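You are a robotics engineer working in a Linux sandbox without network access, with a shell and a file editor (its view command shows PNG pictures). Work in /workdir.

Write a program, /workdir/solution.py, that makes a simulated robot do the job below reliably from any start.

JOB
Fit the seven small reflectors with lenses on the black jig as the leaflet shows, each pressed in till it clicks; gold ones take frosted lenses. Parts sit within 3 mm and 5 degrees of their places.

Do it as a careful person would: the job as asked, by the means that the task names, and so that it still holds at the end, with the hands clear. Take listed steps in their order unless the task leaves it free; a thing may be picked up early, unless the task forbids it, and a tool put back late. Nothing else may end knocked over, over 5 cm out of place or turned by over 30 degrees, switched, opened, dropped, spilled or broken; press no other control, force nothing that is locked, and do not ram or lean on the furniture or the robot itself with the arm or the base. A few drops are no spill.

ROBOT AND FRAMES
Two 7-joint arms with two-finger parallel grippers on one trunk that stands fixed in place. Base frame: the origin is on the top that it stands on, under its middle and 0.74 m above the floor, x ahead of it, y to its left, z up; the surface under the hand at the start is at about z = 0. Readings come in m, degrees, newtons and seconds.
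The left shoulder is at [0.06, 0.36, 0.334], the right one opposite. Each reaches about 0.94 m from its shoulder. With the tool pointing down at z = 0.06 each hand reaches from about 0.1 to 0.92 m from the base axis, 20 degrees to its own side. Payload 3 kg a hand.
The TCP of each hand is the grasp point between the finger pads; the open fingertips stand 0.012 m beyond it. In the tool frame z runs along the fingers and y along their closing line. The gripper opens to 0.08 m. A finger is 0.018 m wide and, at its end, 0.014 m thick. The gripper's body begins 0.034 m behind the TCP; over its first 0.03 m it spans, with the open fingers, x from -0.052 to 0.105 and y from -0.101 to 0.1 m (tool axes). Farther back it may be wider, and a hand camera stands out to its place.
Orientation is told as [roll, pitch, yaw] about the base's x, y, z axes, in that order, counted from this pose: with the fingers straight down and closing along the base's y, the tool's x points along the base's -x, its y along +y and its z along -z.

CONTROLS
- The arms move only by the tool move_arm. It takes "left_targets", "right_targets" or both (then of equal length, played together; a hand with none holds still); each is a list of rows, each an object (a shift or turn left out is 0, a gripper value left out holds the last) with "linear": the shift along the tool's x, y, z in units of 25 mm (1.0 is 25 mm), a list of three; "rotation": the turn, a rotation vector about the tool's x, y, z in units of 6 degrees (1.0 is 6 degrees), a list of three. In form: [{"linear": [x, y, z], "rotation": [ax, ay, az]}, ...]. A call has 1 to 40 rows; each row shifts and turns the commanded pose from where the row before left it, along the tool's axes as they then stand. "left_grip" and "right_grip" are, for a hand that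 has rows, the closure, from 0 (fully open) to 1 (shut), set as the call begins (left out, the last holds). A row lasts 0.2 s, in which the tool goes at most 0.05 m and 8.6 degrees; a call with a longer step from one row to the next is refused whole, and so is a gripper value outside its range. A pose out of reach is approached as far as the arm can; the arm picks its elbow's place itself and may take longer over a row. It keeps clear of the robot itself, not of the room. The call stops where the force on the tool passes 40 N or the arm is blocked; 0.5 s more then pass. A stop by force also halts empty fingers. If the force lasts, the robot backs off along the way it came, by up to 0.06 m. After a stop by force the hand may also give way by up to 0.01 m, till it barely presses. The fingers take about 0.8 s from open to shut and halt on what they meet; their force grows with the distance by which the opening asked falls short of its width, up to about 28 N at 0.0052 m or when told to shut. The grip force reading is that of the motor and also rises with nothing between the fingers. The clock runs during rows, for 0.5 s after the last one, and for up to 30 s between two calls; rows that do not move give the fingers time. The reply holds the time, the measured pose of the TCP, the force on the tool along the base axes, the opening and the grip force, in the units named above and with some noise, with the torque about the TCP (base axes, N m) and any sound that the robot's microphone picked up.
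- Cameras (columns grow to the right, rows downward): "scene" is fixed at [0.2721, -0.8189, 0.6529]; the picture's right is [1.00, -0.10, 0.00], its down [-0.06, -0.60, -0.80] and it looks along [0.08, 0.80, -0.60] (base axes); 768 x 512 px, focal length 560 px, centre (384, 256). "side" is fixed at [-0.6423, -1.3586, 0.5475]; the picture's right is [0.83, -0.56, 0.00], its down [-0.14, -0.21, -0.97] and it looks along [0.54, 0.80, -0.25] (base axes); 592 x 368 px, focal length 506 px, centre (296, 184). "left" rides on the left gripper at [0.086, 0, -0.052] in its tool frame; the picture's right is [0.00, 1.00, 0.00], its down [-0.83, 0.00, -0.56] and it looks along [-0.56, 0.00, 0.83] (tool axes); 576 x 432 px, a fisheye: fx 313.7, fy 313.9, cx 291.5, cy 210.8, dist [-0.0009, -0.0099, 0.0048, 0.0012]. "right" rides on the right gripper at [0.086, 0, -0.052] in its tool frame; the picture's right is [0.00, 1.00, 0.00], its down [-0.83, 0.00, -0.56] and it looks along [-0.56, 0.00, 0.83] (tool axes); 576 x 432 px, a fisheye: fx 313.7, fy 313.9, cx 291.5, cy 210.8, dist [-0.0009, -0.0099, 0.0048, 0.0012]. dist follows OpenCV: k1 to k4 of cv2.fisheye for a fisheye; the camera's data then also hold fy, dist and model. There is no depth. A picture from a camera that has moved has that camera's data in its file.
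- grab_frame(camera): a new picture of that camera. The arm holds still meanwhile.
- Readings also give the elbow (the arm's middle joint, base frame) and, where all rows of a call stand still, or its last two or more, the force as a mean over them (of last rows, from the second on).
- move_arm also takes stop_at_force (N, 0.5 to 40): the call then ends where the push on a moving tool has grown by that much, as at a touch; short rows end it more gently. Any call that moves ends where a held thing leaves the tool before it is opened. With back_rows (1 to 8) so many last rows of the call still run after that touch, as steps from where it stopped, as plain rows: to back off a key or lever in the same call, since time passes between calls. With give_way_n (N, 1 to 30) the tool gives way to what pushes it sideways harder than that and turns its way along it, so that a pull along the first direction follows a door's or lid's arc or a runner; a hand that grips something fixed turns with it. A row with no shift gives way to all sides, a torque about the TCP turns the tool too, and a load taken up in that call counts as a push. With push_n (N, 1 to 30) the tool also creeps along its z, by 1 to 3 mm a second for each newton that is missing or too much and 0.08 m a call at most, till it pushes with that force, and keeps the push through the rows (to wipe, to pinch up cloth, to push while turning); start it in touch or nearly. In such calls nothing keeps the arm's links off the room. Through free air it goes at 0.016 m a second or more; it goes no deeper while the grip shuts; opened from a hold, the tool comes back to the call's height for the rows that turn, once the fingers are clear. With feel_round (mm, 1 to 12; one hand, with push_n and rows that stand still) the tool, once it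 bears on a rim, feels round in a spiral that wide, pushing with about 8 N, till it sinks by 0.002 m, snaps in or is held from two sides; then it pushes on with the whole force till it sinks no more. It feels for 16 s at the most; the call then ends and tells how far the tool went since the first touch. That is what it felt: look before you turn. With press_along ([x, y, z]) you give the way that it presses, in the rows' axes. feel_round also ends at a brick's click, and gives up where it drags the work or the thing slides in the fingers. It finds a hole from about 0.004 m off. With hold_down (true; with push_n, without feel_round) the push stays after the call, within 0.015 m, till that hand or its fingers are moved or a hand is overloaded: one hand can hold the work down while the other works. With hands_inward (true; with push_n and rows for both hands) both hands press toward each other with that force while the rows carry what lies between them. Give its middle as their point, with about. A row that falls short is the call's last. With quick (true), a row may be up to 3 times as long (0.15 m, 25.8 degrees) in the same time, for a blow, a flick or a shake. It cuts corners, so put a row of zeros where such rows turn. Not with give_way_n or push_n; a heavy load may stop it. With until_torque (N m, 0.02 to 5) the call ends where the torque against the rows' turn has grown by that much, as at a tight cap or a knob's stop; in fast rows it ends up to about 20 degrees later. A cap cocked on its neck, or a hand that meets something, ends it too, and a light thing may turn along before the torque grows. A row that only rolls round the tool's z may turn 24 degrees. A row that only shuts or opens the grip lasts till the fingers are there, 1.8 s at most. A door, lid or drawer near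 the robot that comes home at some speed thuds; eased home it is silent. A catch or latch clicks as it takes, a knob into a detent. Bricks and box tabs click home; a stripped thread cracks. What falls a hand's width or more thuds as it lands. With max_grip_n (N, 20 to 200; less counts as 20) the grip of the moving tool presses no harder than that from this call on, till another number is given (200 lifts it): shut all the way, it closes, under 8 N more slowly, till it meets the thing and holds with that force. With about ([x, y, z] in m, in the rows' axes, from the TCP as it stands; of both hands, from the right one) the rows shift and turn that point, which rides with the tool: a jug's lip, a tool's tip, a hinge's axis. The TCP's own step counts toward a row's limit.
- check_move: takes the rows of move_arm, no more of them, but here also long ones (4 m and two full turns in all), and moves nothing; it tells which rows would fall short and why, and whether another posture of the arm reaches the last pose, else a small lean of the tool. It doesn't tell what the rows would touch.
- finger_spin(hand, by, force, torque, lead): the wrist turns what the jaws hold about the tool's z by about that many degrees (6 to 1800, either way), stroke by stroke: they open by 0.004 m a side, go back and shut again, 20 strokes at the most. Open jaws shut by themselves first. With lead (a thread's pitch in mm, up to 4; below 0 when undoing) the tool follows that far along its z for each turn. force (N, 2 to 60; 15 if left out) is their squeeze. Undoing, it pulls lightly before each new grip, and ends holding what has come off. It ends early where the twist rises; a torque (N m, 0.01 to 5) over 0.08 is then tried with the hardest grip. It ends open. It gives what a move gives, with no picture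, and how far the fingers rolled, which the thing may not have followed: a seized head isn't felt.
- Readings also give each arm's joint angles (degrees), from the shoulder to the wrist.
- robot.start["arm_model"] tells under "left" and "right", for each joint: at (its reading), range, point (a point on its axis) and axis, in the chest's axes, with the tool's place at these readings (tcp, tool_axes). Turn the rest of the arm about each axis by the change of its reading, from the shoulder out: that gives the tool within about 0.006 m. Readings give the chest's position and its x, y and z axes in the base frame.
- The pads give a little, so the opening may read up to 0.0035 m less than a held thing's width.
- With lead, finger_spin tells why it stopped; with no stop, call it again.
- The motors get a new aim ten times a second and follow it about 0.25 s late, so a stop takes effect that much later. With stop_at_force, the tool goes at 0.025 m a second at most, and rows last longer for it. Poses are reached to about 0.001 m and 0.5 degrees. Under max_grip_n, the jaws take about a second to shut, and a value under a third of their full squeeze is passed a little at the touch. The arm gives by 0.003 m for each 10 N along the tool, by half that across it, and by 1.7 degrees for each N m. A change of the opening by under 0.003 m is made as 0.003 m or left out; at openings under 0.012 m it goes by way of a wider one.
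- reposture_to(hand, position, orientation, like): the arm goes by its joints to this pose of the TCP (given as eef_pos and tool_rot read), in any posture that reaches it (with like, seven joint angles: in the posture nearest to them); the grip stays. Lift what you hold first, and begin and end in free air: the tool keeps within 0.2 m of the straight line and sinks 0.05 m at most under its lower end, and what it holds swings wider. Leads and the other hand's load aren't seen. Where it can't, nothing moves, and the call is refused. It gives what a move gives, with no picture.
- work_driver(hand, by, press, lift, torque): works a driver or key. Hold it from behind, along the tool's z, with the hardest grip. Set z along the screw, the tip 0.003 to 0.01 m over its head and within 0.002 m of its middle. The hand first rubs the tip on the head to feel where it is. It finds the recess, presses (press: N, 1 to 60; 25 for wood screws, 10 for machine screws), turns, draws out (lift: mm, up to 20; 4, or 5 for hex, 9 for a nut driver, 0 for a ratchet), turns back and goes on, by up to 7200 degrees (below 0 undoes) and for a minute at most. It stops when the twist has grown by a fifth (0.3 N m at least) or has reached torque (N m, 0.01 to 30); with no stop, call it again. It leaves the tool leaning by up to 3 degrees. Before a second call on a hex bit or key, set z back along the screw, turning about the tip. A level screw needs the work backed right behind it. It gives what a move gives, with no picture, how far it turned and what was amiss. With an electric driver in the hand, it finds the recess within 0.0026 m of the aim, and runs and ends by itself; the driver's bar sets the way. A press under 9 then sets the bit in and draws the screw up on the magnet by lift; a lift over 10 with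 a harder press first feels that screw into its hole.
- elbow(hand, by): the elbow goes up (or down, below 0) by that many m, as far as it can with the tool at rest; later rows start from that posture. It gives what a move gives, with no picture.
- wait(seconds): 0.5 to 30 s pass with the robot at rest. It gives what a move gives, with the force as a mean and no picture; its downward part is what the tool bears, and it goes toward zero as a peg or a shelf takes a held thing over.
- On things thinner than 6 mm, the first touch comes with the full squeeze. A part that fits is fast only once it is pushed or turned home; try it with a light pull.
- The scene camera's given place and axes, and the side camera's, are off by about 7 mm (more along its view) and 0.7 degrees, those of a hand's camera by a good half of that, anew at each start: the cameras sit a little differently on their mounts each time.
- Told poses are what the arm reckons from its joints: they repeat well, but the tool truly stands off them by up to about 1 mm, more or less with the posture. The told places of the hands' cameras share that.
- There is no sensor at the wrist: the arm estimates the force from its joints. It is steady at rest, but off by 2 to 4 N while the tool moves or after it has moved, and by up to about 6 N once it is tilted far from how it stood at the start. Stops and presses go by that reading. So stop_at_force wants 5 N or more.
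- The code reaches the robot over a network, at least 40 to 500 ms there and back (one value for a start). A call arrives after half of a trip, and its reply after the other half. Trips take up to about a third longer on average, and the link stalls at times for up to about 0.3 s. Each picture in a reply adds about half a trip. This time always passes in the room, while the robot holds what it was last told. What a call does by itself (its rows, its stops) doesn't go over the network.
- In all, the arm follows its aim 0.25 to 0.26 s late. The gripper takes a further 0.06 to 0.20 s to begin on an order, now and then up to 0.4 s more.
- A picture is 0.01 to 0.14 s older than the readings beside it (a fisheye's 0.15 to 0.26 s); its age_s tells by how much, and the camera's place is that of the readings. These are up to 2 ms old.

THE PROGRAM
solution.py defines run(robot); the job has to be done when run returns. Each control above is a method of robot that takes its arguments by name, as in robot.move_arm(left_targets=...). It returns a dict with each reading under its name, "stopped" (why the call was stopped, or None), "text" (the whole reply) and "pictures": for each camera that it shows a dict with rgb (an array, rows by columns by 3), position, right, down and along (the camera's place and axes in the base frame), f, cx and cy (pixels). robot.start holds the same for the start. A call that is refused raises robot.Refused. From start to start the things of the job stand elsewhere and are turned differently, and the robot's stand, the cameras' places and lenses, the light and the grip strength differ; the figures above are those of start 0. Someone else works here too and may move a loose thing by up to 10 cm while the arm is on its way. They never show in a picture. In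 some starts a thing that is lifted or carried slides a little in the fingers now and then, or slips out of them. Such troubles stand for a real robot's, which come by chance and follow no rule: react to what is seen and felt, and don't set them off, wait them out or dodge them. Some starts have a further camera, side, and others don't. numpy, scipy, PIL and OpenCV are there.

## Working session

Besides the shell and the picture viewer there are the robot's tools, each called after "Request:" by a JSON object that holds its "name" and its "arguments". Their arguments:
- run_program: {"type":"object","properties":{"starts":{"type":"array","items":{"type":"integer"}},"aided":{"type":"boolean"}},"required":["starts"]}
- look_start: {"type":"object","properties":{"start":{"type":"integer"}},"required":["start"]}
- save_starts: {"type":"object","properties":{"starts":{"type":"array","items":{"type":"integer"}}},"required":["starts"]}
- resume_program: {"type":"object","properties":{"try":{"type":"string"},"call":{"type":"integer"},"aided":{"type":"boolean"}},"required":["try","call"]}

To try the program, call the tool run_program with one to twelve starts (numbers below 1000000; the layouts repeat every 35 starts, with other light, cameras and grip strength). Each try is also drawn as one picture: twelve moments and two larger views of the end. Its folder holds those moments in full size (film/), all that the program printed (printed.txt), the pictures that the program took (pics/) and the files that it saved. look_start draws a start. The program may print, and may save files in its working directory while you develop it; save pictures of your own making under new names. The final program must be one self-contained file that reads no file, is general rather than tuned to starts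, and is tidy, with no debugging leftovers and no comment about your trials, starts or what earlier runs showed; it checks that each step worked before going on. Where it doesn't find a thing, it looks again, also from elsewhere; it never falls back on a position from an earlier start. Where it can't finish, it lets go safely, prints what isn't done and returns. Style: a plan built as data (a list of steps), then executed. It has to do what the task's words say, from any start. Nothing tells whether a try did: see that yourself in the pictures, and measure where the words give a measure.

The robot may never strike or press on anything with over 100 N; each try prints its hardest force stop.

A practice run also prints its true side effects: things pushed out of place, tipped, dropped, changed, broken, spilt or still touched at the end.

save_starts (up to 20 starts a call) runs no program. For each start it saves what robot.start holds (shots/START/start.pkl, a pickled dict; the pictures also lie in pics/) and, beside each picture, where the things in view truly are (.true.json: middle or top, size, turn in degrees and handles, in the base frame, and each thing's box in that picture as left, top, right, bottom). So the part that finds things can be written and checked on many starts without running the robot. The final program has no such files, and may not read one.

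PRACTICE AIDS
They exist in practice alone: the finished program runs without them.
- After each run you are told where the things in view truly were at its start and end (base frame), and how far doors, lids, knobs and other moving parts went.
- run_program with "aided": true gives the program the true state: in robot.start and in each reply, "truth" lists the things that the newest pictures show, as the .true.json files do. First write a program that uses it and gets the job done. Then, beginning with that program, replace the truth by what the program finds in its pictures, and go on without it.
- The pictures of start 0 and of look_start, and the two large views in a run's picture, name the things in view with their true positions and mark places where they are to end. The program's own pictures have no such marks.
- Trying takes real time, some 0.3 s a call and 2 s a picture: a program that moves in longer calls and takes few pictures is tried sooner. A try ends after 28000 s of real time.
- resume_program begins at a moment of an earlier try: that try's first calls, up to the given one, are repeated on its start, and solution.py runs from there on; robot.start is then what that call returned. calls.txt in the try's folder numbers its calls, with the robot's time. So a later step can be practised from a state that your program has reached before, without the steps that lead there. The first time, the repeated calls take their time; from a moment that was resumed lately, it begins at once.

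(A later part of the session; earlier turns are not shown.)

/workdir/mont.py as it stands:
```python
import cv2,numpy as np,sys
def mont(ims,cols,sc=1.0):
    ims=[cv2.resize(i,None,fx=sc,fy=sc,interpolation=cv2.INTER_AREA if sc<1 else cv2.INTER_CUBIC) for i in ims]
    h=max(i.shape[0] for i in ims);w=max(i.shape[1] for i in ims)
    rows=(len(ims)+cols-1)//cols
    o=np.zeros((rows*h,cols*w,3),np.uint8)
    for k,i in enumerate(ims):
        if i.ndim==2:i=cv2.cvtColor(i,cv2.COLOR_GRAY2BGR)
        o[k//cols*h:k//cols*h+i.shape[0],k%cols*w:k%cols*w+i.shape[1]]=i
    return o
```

View /workdir/v/m0.png

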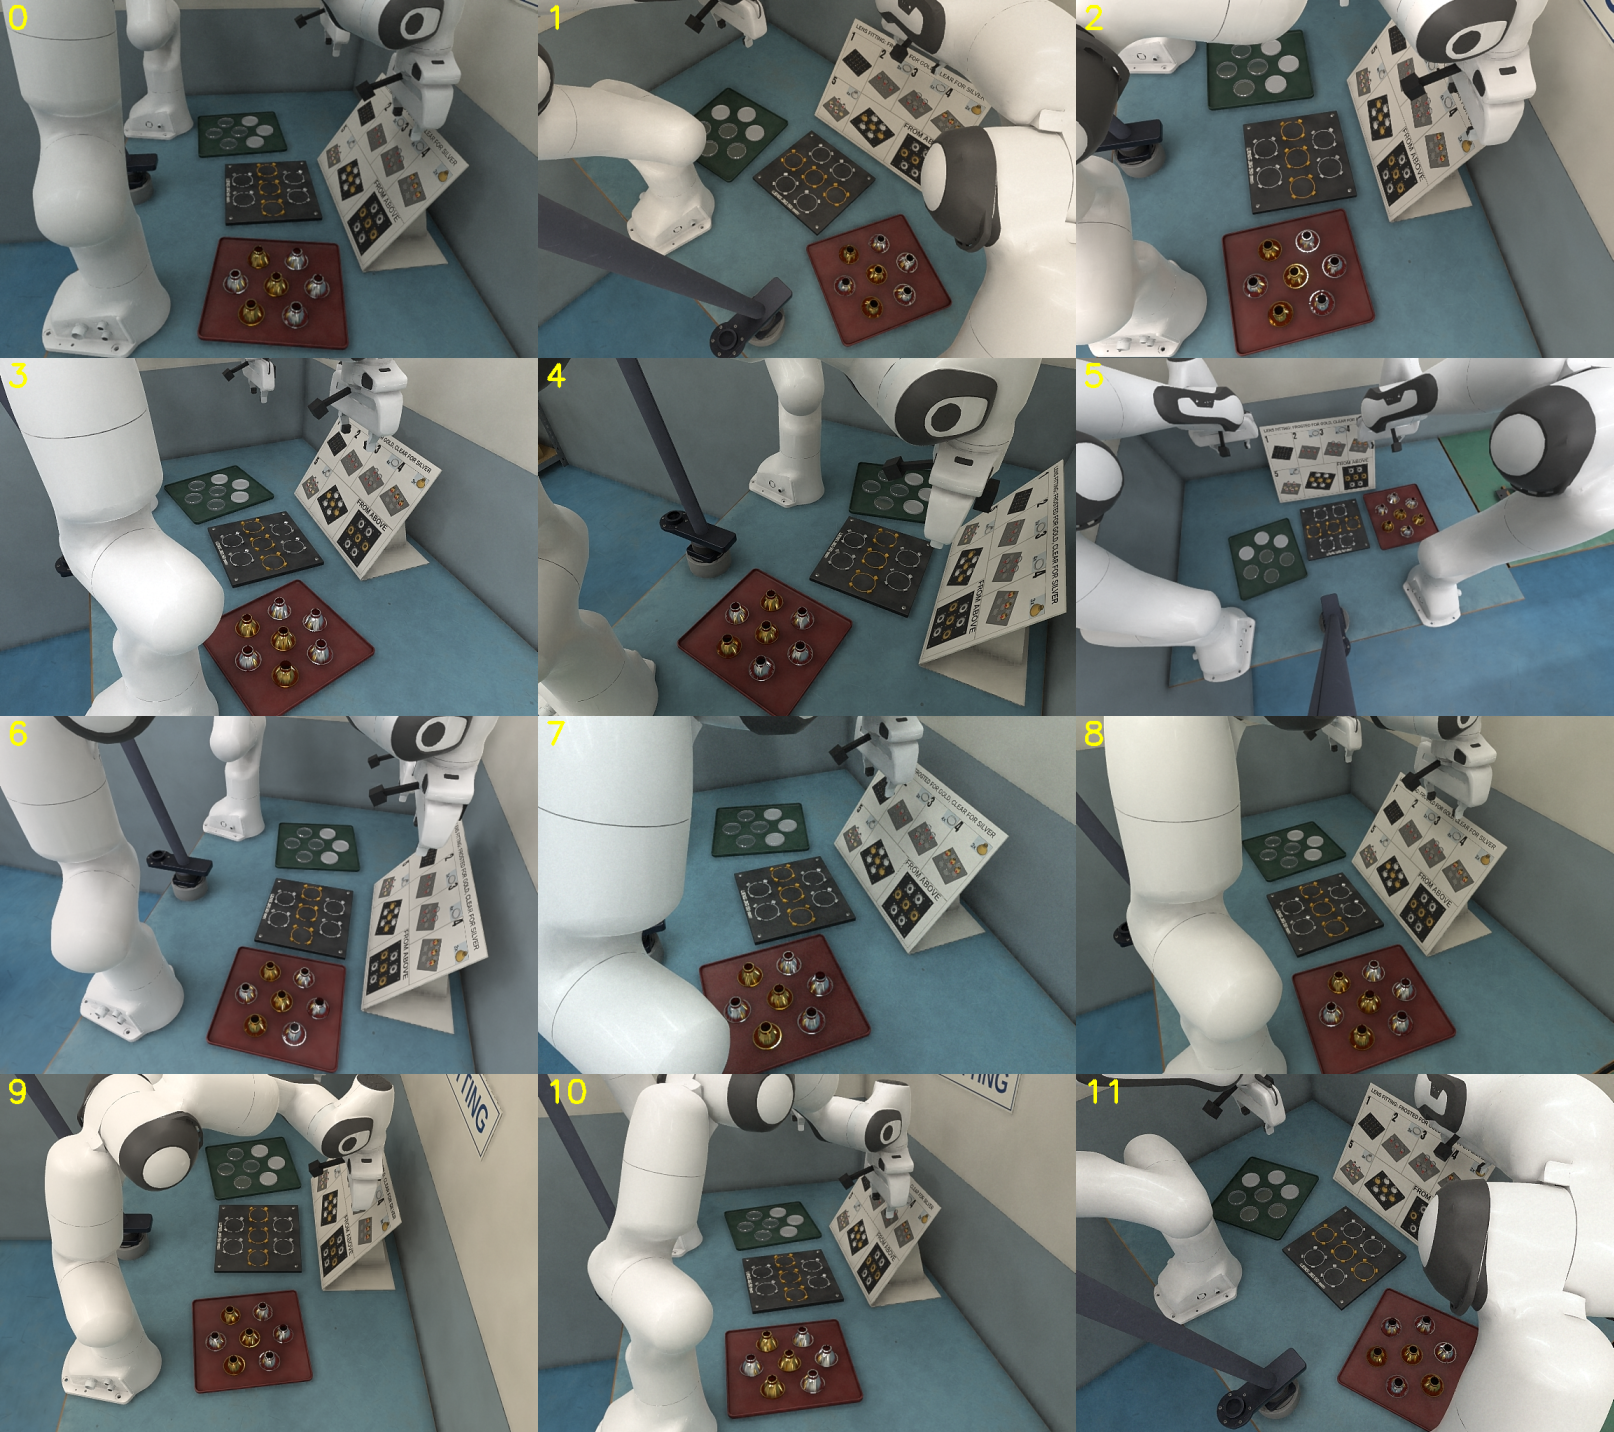

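View /workdir/v/m1.png

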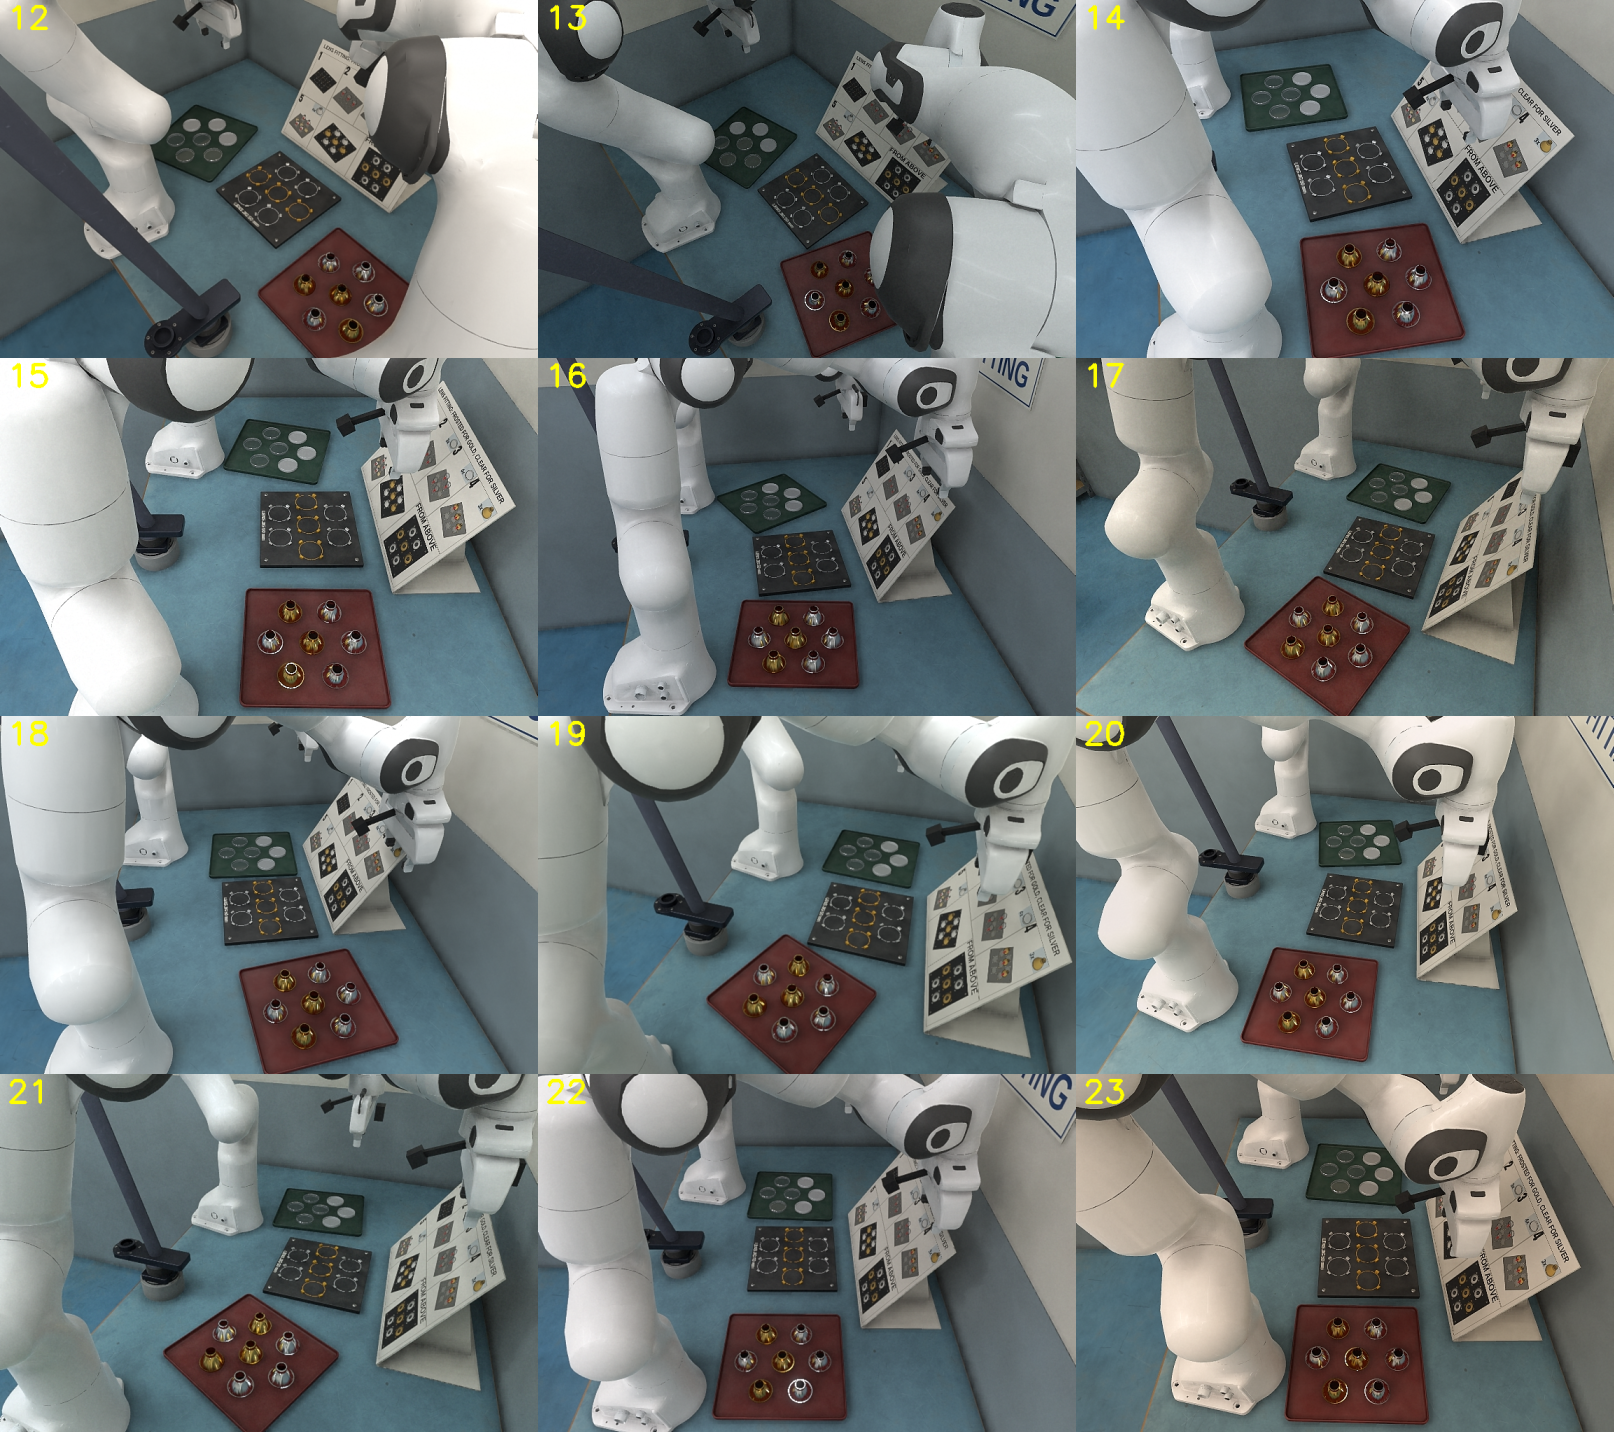

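View /workdir/v/m2.png

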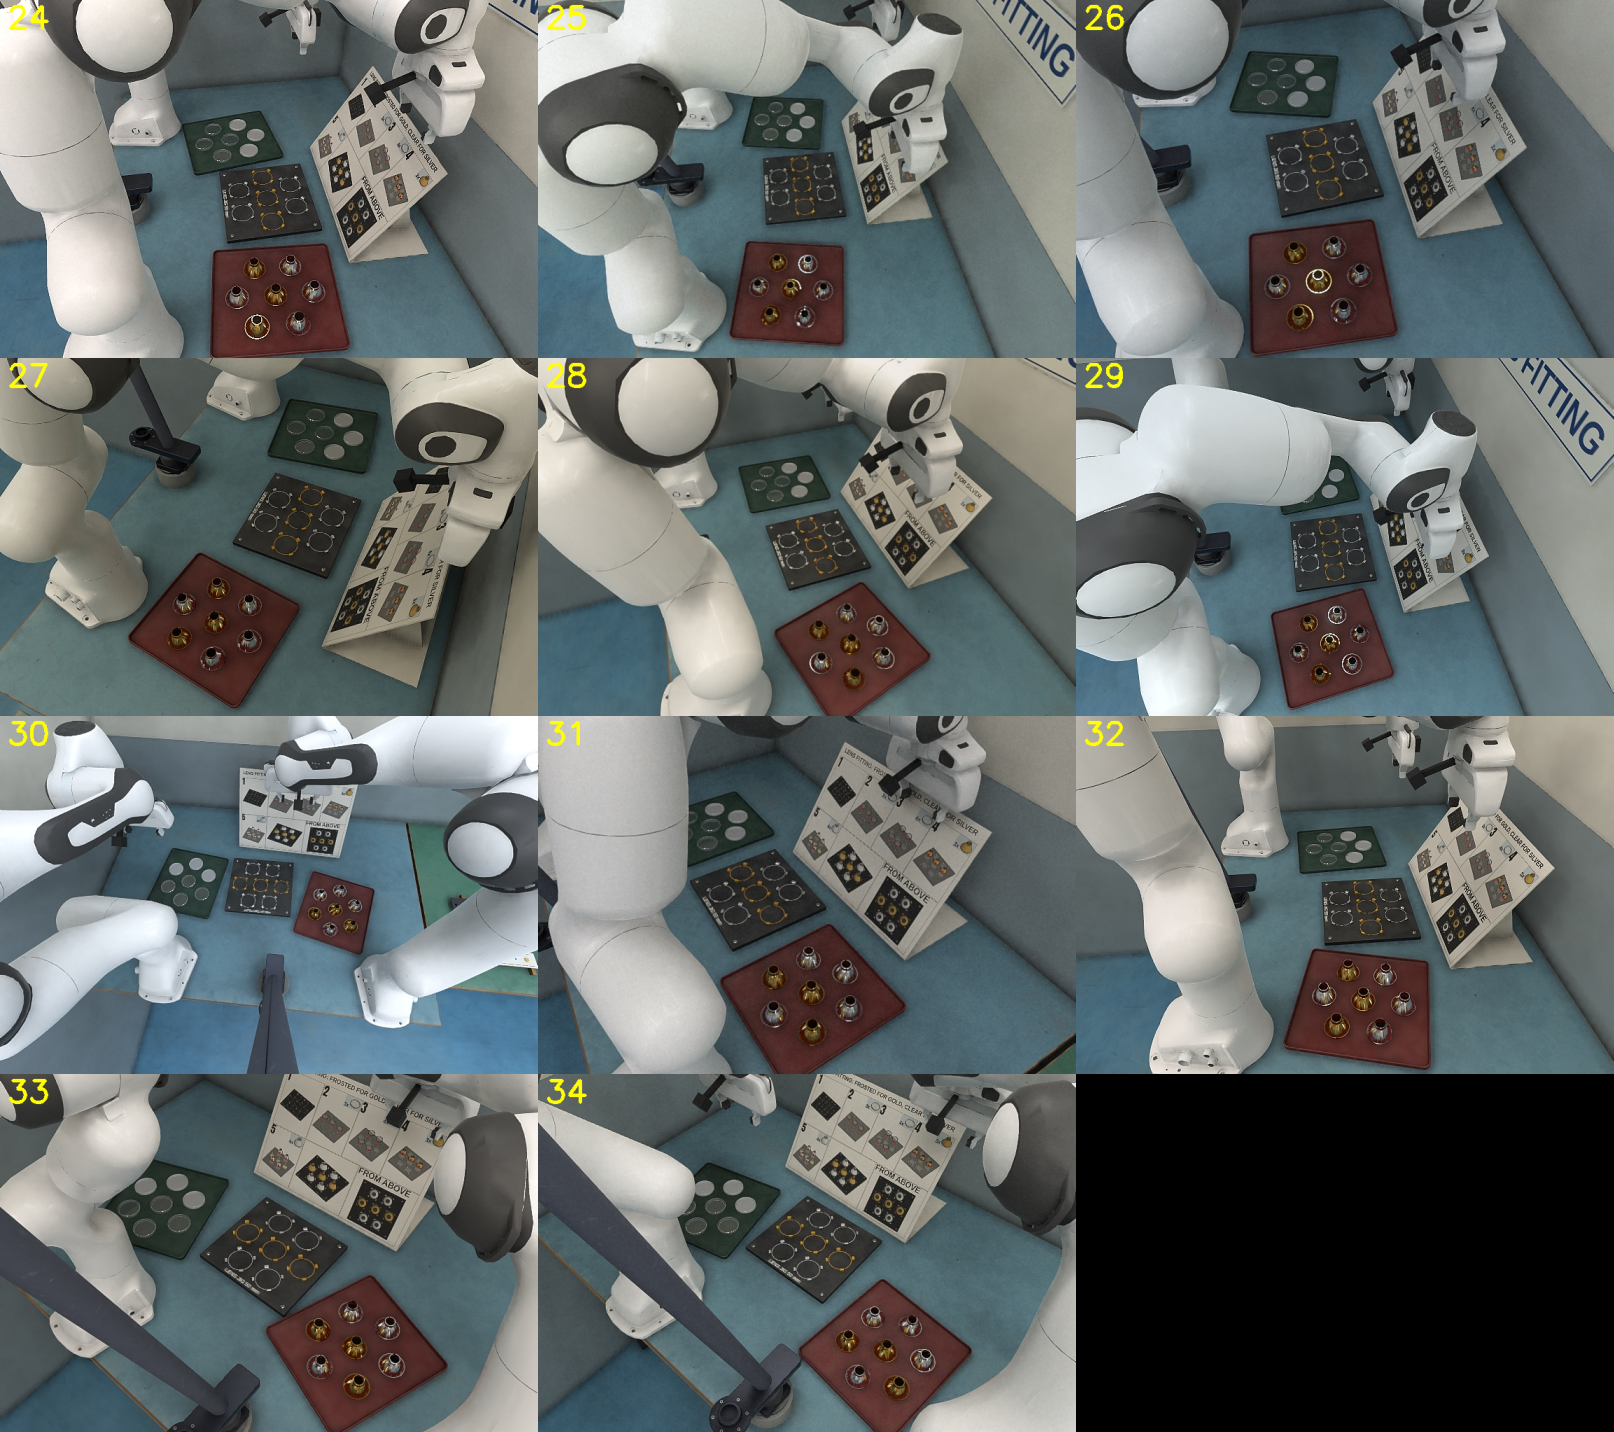

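```bash
cd /workdir; cat > lib0.py <<'E'
import numpy as np, cv2, time, pickle
from scipy.spatial.transform import Rotation as Rot
R0=np.diag([-1.,1.,-1.])
def rpy(r,p,y): return Rot.from_euler('xyz',[r,p,y],degrees=True).as_matrix()@R0
def pose(s,h): return np.array(s[h+'_eef_pos'],float), rpy(*s[h+'_tool_rot'])
def rows_to(p0,Ra,p1,Rb,step=0.04,astep=8.0,n=None):
    rv=Rot.from_matrix(Ra.T@Rb).as_rotvec()
    if n is None: n=max(1,int(np.ceil(np.linalg.norm(p1-p0)/step)),int(np.ceil(np.degrees(np.linalg.norm(rv))/astep)))
    rows=[];R=Ra
    for i in range(n):
        rows.append({'linear':list(map(float,R.T@(p1-p0)/n/0.025)),'rotation':list(map(float,np.degrees(rv)/n/6))})
        R=R@Rot.from_rotvec(rv/n).as_matrix()
    return rows
class B:
    def __init__(s,robot): s.r=robot; s.s=robot.start; s.n=0
    def show(s,h,tag=''):
        x=s.s
        print(tag,'t',x['clock'],x[h+'_eef_pos'],x[h+'_tool_rot'],'F',x[h+'_contact_force'],'T',x[h+'_wrist_torque'],'op',x[h+'_opening'],x[h+'_grip_force'],'stop',x['stopped'],'J',x[h+'_joint angles'],list(x.get('pictures',{})),{k:v for k,v in x.items() if not k.startswith(('left_','right_','chest')) and k not in('clock','text','pictures','stopped','truth','arm_model')})
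    def go(s,h,p,R,grip=None,step=0.04,still=0,**kw):
        p0,Ra=pose(s.s,h)
        rows=rows_to(p0,Ra,np.array(p,float),R,step)+[{}]*still
        a={h+'_targets':rows}
        if grip is not None:a[h+'_grip']=grip
        s.s=s.r.move_arm(**a,**kw); s.show(h,'go %s'%np.round(p,4))
        return s.s
    def grab(s,c):
        s.s=s.r.grab_frame(camera=c); return s.s['pictures'][c]
E
cat lib0.py > solution.py; cat >> solution.py <<'E'
def run(robot):
    b=B(robot)
    print([k for k in dir(robot) if not k.startswith('_')])
    b.go('left',[0.35,0.35,0.33],rpy(0,0,0))
    print(b.s['text'])
    b.go('right',[0.50,-0.17,0.33],rpy(0,0,0))
    b.go('right',[0.44,-0.092,0.30],rpy(0,-20,0),still=1)
    b.grab('right'); print(b.s['text'])
    b.go('right',[0.50,-0.092,0.26],rpy(0,-20,0),still=1);b.grab('right')
    b.go('right',[0.50,-0.0,0.24],rpy(0,-20,0),still=1);b.grab('right')
    b.go('right',[0.50,-0.18,0.24],rpy(0,-20,0),still=1);b.grab('right')
    b.go('right',[0.40,-0.02,0.20],rpy(0,20,0),still=1);b.grab('right')
    b.go('right',[0.36,-0.02,0.12],rpy(0,0,0),still=1);b.grab('right')
    b.go('right',[0.36,-0.02,0.05],rpy(0,0,0),still=1);b.grab('right')
    b.go('right',[0.36,-0.02,0.20],rpy(0,0,0),still=1)
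    b.go('right',[0.36,-0.33,0.20],rpy(0,20,0),still=1);b.grab('right')
    b.go('right',[0.339,-0.331,0.07],rpy(0,0,0),still=1);b.grab('right')
    b.go('left',[0.31,0.28,0.20],rpy(0,20,0),still=1);b.grab('left')
    b.go('left',[0.285,0.284,0.04],rpy(0,0,0),still=1);b.grab('left')
    b.grab('scene')
E
```

```text
(no output)
```

Request:
{"name": "run_program", "arguments": {"starts": [0], "aided": true}}

```text
start 0: the program crashed; ended at 5 s after 4 calls; force stops 0; side effects: none; picture: runs/003_start0/film.png
truly, at the start (base frame, m): small clear lens middle [0.241, 0.35, 0.008], turned -86.0 degrees; small clear lens middle [0.285, 0.284, 0.008], turned -86.0 degrees; small frosted lens middle [0.323, 0.355, 0.008], turned -86.0 degrees; small frosted lens middle [0.368, 0.289, 0.008], turned -86.0 degrees; small frosted lens middle [0.331, 0.219, 0.008], turned -86.0 degrees; small clear lens middle [0.204, 0.28, 0.008], turned -86.0 degrees; small clear lens middle [0.249, 0.212, 0.008], turned -86.0 degrees; small silver reflector middle [0.389, -0.269, 0.021], turned -99.0 degrees; small silver reflector middle [0.258, -0.318, 0.021], turned -99.0 degrees; small gold reflector middle [0.309, -0.257, 0.021], turned -99.0 degrees; small gold reflector middle [0.339, -0.331, 0.021], turned -99.0 degrees; small gold reflector middle [0.286, -0.389, 0.021], turned -99.0 degrees; small silver reflector middle [0.42, -0.342, 0.021], turned -99.0 degrees; small silver reflector middle [0.368, -0.402, 0.021], turned -99.0 degrees; lens fitting leaflet middle [0.612, -0.092, 0.133], turned -88.0 degrees; dark green tray middle [0.286, 0.284, 0.006], turned -86.0 degrees
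truly, at the end (base frame, m): small clear lens middle [0.241, 0.35, 0.008], turned -86.0 degrees; small clear lens middle [0.285, 0.284, 0.008], turned -86.0 degrees; small frosted lens middle [0.323, 0.355, 0.008], turned -86.0 degrees; small frosted lens middle [0.368, 0.289, 0.008], turned -86.0 degrees; small frosted lens middle [0.331, 0.219, 0.008], turned -86.0 degrees; small clear lens middle [0.204, 0.28, 0.008], turned -86.0 degrees; small clear lens middle [0.249, 0.212, 0.008], turned -86.0 degrees; small silver reflector middle [0.389, -0.269, 0.021], turned -99.0 degrees; small silver reflector middle [0.258, -0.318, 0.021], turned -99.0 degrees; small gold reflector middle [0.309, -0.257, 0.021], turned -99.0 degrees; small gold reflector middle [0.339, -0.331, 0.021], turned -99.0 degrees; small gold reflector middle [0.286, -0.389, 0.021], turned -99.0 degrees; small silver reflector middle [0.42, -0.342, 0.021], turned -99.0 degrees; small silver reflector middle [0.368, -0.402, 0.021], turned -99.0 degrees; lens fitting leaflet middle [0.612, -0.092, 0.133], turned -88.0 degrees; dark green tray middle [0.286, 0.284, 0.006], turned -86.0 degrees
['Refused', 'start']
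go [0.35 0.35 0.33] t 1.8 [0.3492, 0.3495, 0.3291] [0.0, -0.2, -0.1] F [-0.4, 0.9, 0.0] T [0.09, -0.12, 0.17] op 0.08 0.1 stop None J [3.7, -49.5, -1.5, 161.3, -1.2, 67.9, 3.1] [] {"left joints allow a turn about the tool's z of": [270.0, -150.0]}
clock: 1.8
left_eef_pos: [0.3492, 0.3495, 0.3291]
left_tool_rot: [0.0, -0.2, -0.1]
left_contact_force: [-0.4, 0.9, 0.0]
left_wrist_torque: [0.09, -0.12, 0.17]
left_opening: 0.08
left_grip_force: 0.1
left_joint angles: [3.7, -49.5, -1.5, 161.3, -1.2, 67.9, 3.1]
left_elbow: [-0.126, 0.374, 0.6021]
right_eef_pos: [0.6078, -0.1695, 0.2834]
right_tool_rot: [-0.1, 0.0, 0.0]
right_contact_force: [-0.6, 0.3, -1.7]
right_wrist_torque: [-0.02, -0.04, 0.02]
right_opening: 0.08
right_grip_force: 0.0
right_joint angles: [13.5, 8.3, 5.9, 115.4, -1.1, 56.4, 19.9]
right_elbow: [0.1809, -0.322, 0.635]
left joints allow a turn about the tool's z of: [270.0, -150.0]
chest position: [-0.0, -0.0001, 0.3342]
chest axes: [[1.0, 0.0, 0.0], [0.0, 1.0, 0.0], [0.0, 0.0, 1.0]]
go [ 0.5  -0.17  0.33] t 3.0 [0.4997, -0.1702, 0.3302] [0.0, -0.2, 0.0] F [-1.3, -0.8, -0.8] T [0.21, 0.04, -0.03] op 0.08 0.0 stop None J [15.2, -11.7, 7.8, 132.0, 1.7, 59.4, 22.0] [] {"right joints allow a turn about the tool's z of": [100.0, -230.0]}
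go [ 0.44  -0.092  0.3  ] t 4.5 [0.4401, -0.0917, 0.2998] [0.1, -19.7, 0.1] F [0.9, -1.7, -0.9] T [0.17, 0.1, -0.03] op 0.08 0.0 stop None J [16.9, -19.6, 20.8, 148.8, -8.7, 34.1, 43.9] [] {"right joints allow a turn about the tool's z of": [120.0, -270.0]}
taken
Traceback (most recent call last):
  File "solution.py", line 36, in run
    b.go('right',[0.50,-0.092,0.26],rpy(0,-20,0),still=1);b.grab('right')
    ~~~~^^^^^^^^^^^^^^^^^^^^^^^^^^^^^^^^^^^^^^^^^^^^^^^^^
  File "solution.py", line 20, in go
    p0,Ra=pose(s.s,h)
          ~~~~^^^^^^^
  File "solution.py", line 5, in pose
    def pose(s,h): return np.array(s[h+'_eef_pos'],float), rpy(*s[h+'_tool_rot'])
                                   ~^^^^^^^^^^^^^^
KeyError: 'right_eef_pos'
```

```bash
cd /workdir; python3 - <<'E'
for f in ('lib0.py','solution.py'):
    t=open(f).read()
    t=t.replace("s.s=s.r.grab_frame(camera=c); return s.s['pictures'][c]","s.g=s.r.grab_frame(camera=c); return s.g['pictures'][c]")
    t=t.replace("b.grab('right'); print(b.s['text'])","b.grab('right'); print({k:v for k,v in b.g.items() if k not in ('pictures','truth')})")
    t=t.replace("'truth','arm_model')})","'truth','arm_model') and 'allow' not in k})")
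    open(f,'w').write(t)
E
```

```text
(no output)
```

Request:
{"name": "run_program", "arguments": {"starts": [0], "aided": true}}

```text
start 0: the program ran to its end; ended at 28 s after 26 calls; force stops 0; side effects: none; picture: runs/004_start0/film.png
truly, at the start (base frame, m): small clear lens middle [0.241, 0.35, 0.008], turned -86.0 degrees; small clear lens middle [0.285, 0.284, 0.008], turned -86.0 degrees; small frosted lens middle [0.323, 0.355, 0.008], turned -86.0 degrees; small frosted lens middle [0.368, 0.289, 0.008], turned -86.0 degrees; small frosted lens middle [0.331, 0.219, 0.008], turned -86.0 degrees; small clear lens middle [0.204, 0.28, 0.008], turned -86.0 degrees; small clear lens middle [0.249, 0.212, 0.008], turned -86.0 degrees; small silver reflector middle [0.389, -0.269, 0.021], turned -99.0 degrees; small silver reflector middle [0.258, -0.318, 0.021], turned -99.0 degrees; small gold reflector middle [0.309, -0.257, 0.021], turned -99.0 degrees; small gold reflector middle [0.339, -0.331, 0.021], turned -99.0 degrees; small gold reflector middle [0.286, -0.389, 0.021], turned -99.0 degrees; small silver reflector middle [0.42, -0.342, 0.021], turned -99.0 degrees; small silver reflector middle [0.368, -0.402, 0.021], turned -99.0 degrees; lens fitting leaflet middle [0.612, -0.092, 0.133], turned -88.0 degrees; dark green tray middle [0.286, 0.284, 0.006], turned -86.0 degrees
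truly, at the end (base frame, m): small clear lens middle [0.241, 0.35, 0.008], turned -86.0 degrees; small clear lens middle [0.285, 0.284, 0.008], turned -86.0 degrees; small frosted lens middle [0.323, 0.355, 0.008], turned -86.0 degrees; small frosted lens middle [0.368, 0.289, 0.008], turned -86.0 degrees; small frosted lens middle [0.331, 0.219, 0.008], turned -86.0 degrees; small clear lens middle [0.204, 0.28, 0.008], turned -86.0 degrees; small clear lens middle [0.249, 0.212, 0.008], turned -86.0 degrees; small silver reflector middle [0.389, -0.269, 0.021], turned -99.0 degrees; small silver reflector middle [0.258, -0.318, 0.021], turned -99.0 degrees; small gold reflector middle [0.309, -0.257, 0.021], turned -99.0 degrees; small gold reflector middle [0.339, -0.331, 0.021], turned -99.0 degrees; small gold reflector middle [0.286, -0.389, 0.021], turned -99.0 degrees; small silver reflector middle [0.42, -0.342, 0.021], turned -99.0 degrees; small silver reflector middle [0.368, -0.402, 0.021], turned -99.0 degrees; dark green tray middle [0.286, 0.284, 0.006], turned -86.0 degrees; maroon tray middle [0.338, -0.33, 0.006], turned -99.0 degrees
]
go [ 0.5  -0.17  0.33] t 3.0 [0.4997, -0.1702, 0.3302] [0.0, -0.2, 0.0] F [-1.3, -0.8, -0.8] T [0.21, 0.04, -0.03] op 0.08 0.0 stop None J [15.2, -11.7, 7.8, 132.0, 1.7, 59.4, 22.0] [] {}
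go [ 0.44  -0.092  0.3  ] t 4.5 [0.4401, -0.0917, 0.2998] [0.1, -19.7, 0.1] F [0.9, -1.7, -0.9] T [0.17, 0.1, -0.03] op 0.08 0.0 stop None J [16.9, -19.6, 20.8, 148.8, -8.7, 34.1, 43.9] [] {}
{'stopped': None, 'text': 'taken', 'taken': ''}
go [ 0.5   -0.092  0.26 ] t 6.0 [0.5001, -0.0927, 0.2602] [-0.1, -20.0, -0.3] F [0.6, -1.5, 1.2] T [-0.08, 0.11, 0.09] op 0.08 0.2 stop None J [10.8, -6.3, 21.6, 142.5, -18.4, 27.8, 48.0] [] {}
go [ 0.5  -0.    0.24] t 7.6 [0.4994, 0.0009, 0.2405] [0.0, -20.0, 0.1] F [1.0, 0.3, 1.2] T [-0.15, 0.27, 0.03] op 0.08 0.0 stop None J [14.4, 5.7, 26.4, 131.0, -30.1, 31.9, 64.4] [] {}
go [ 0.5  -0.18  0.24] t 9.6 [0.5006, -0.181, 0.2397] [0.0, -20.0, 0.1] F [0.8, 2.1, 1.0] T [-0.23, 0.24, -0.11] op 0.08 0.0 stop None J [7.9, -10.5, 14.7, 151.8, -14.2, 20.3, 35.2] [] {}
go [ 0.4  -0.02  0.2 ] t 11.8 [0.3994, -0.0188, 0.2005] [0.0, 19.9, 0.0] F [-0.1, 0.0, 0.6] T [0.12, -0.12, 0.06] op 0.08 0.0 stop None J [19.9, 7.7, 21.3, 128.5, 11.8, 60.0, 34.1] [] {}
go [ 0.36 -0.02  0.12] t 13.4 [0.3607, -0.021, 0.1197] [0.1, 0.0, -0.1] F [0.6, -1.6, 0.1] T [0.25, 0.02, 0.04] op 0.08 0.0 stop None J [26.8, 8.1, 20.7, 146.5, -6.5, 25.9, 53.2] [] {}
go [ 0.36 -0.02  0.05] t 14.8 [0.36, -0.0199, 0.0495] [0.1, 0.0, -0.1] F [0.2, 1.1, 0.7] T [-0.09, -0.02, 0.13] op 0.08 0.1 stop None J [31.3, 20.3, 14.1, 144.5, -17.3, 16.4, 61.2] [] {}
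go [ 0.36 -0.02  0.2 ] t 16.6 [0.3599, -0.0196, 0.2005] [0.1, 0.0, -0.1] F [-0.3, -0.4, -1.7] T [0.05, -0.03, -0.09] op 0.08 0.1 stop None J [25.4, -4.3, 23.4, 145.1, 2.8, 38.8, 46.7] [] {}
go [ 0.36 -0.33  0.2 ] t 19.0 [0.3613, -0.3297, 0.2008] [-0.3, 20.1, 0.0] F [0.3, 2.3, -0.4] T [-0.18, 0.14, 0.13] op 0.08 0.0 stop None J [7.3, -18.9, -2.4, 157.6, 0.7, 61.3, 4.6] [] {}
go [ 0.339 -0.331  0.07 ] t 22.7 [0.3392, -0.3317, 0.0699] [0.1, 0.1, -0.1] F [0.6, 1.2, -0.2] T [-0.08, 0.16, 0.09] op 0.08 0.0 stop None J [-67.9, -38.3, 99.0, 168.0, 83.6, 38.1, -48.3] [] {}
go [0.31 0.28 0.2 ] t 24.5 [0.309, 0.2798, 0.2002] [-0.1, 20.1, 0.0] F [-1.0, -0.6, 0.9] T [0.18, -0.02, 0.05] op 0.08 0.1 stop None J [10.9, -27.5, 4.2, 165.1, 7.8, 62.2, 9.5] [] {}
go [0.285 0.284 0.04 ] t 27.6 [0.286, 0.285, 0.0406] [0.2, -0.1, 0.1] F [0.4, -0.4, -0.4] T [0.18, -0.07, 0.1] op 0.08 0.0 stop None J [-60.7, -33.4, 111.2, 171.0, 97.3, 30.9, -44.1] [] {}
```

```bash
cd /workdir; ls runs/004_start0 runs/004_start0/*/; cat runs/004_start0/calls.txt | cut -c1-200; python3 -c "
from mont import *
import glob
f=sorted(glob.glob('runs/004_start0/pics/*.png'));print(f)
f=[x for x in f if '/000_' not in x]
cv2.imwrite('v/a.png',mont([cv2.imread(x)[::-1,::-1] for x in f[:4]],2,1.6))
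cv2.imwrite('v/b.png',mont([cv2.imread(x)[::-1,::-1] for x in f[4:8]],2,1.6))
cv2.imwrite('v/c.png',mont([cv2.imread(x)[::-1,::-1] for x in f[8:11]]+[cv2.resize(cv2.imread(f[11]),(576,384))],2,1.6))
"
```

```text
runs/004_start0:
calls.txt
film
film.png
pics
printed.txt
solution.py

runs/004_start0/film/:
00_0s.png
01_6s.png
02_6s.png
03_12s.png
04_12s.png
05_19s.png
06_19s.png
07_24s.png
08_24s.png
09_28s.png
10_28s.png
11_28s.png

runs/004_start0/pics/:
000_left.json
000_left.png
000_right.json
000_right.png
000_scene.json
000_scene.png
000_side.json
000_side.png
004_right.json
004_right.png
007_right.json
007_right.png
009_right.json
009_right.png
011_right.json
011_right.png
014_right.json
014_right.png
016_right.json
016_right.png
018_right.json
018_right.png
022_right.json
022_right.png
024_right.json
024_right.png
027_left.json
027_left.png
029_left.json
029_left.png
030_scene.json
030_scene.png
1 1.8 s move_arm
2 3.0 s move_arm
3 4.5 s move_arm
4 4.7 s grab_frame
5 6.0 s move_arm
6 6.1 s grab_frame
7 7.6 s move_arm
8 7.7 s grab_frame
9 9.6 s move_arm
10 9.7 s grab_frame
11 11.8 s move_arm
12 11.9 s grab_frame
13 13.4 s move_arm
14 13.5 s grab_frame
15 14.8 s move_arm
16 14.9 s grab_frame
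17 16.6 s move_arm
18 19.0 s move_arm
19 19.1 s grab_frame
20 22.7 s move_arm
21 22.8 s grab_frame
22 24.5 s move_arm
23 24.6 s grab_frame
24 27.6 s move_arm
25 27.7 s grab_frame
26 27.8 s grab_frame
['runs/004_start0/pics/000_left.png', 'runs/004_start0/pics/000_right.png', 'runs/004_start0/pics/000_scene.png', 'runs/004_start0/pics/000_side.png', 'runs/004_start0/pics/004_right.png', 'runs/004_start0/pics/007_right.png', 'runs/004_start0/pics/009_right.png', 'runs/004_start0/pics/011_right.png', 'runs/004_start0/pics/014_right.png', 'runs/004_start0/pics/016_right.png', 'runs/004_start0/pics/018_right.png', 'runs/004_start0/pics/022_right.png', 'runs/004_start0/pics/024_right.png', 'runs/004_start0/pics/027_left.png', 'runs/004_start0/pics/029_left.png', 'runs/004_start0/pics/030_scene.png']
```

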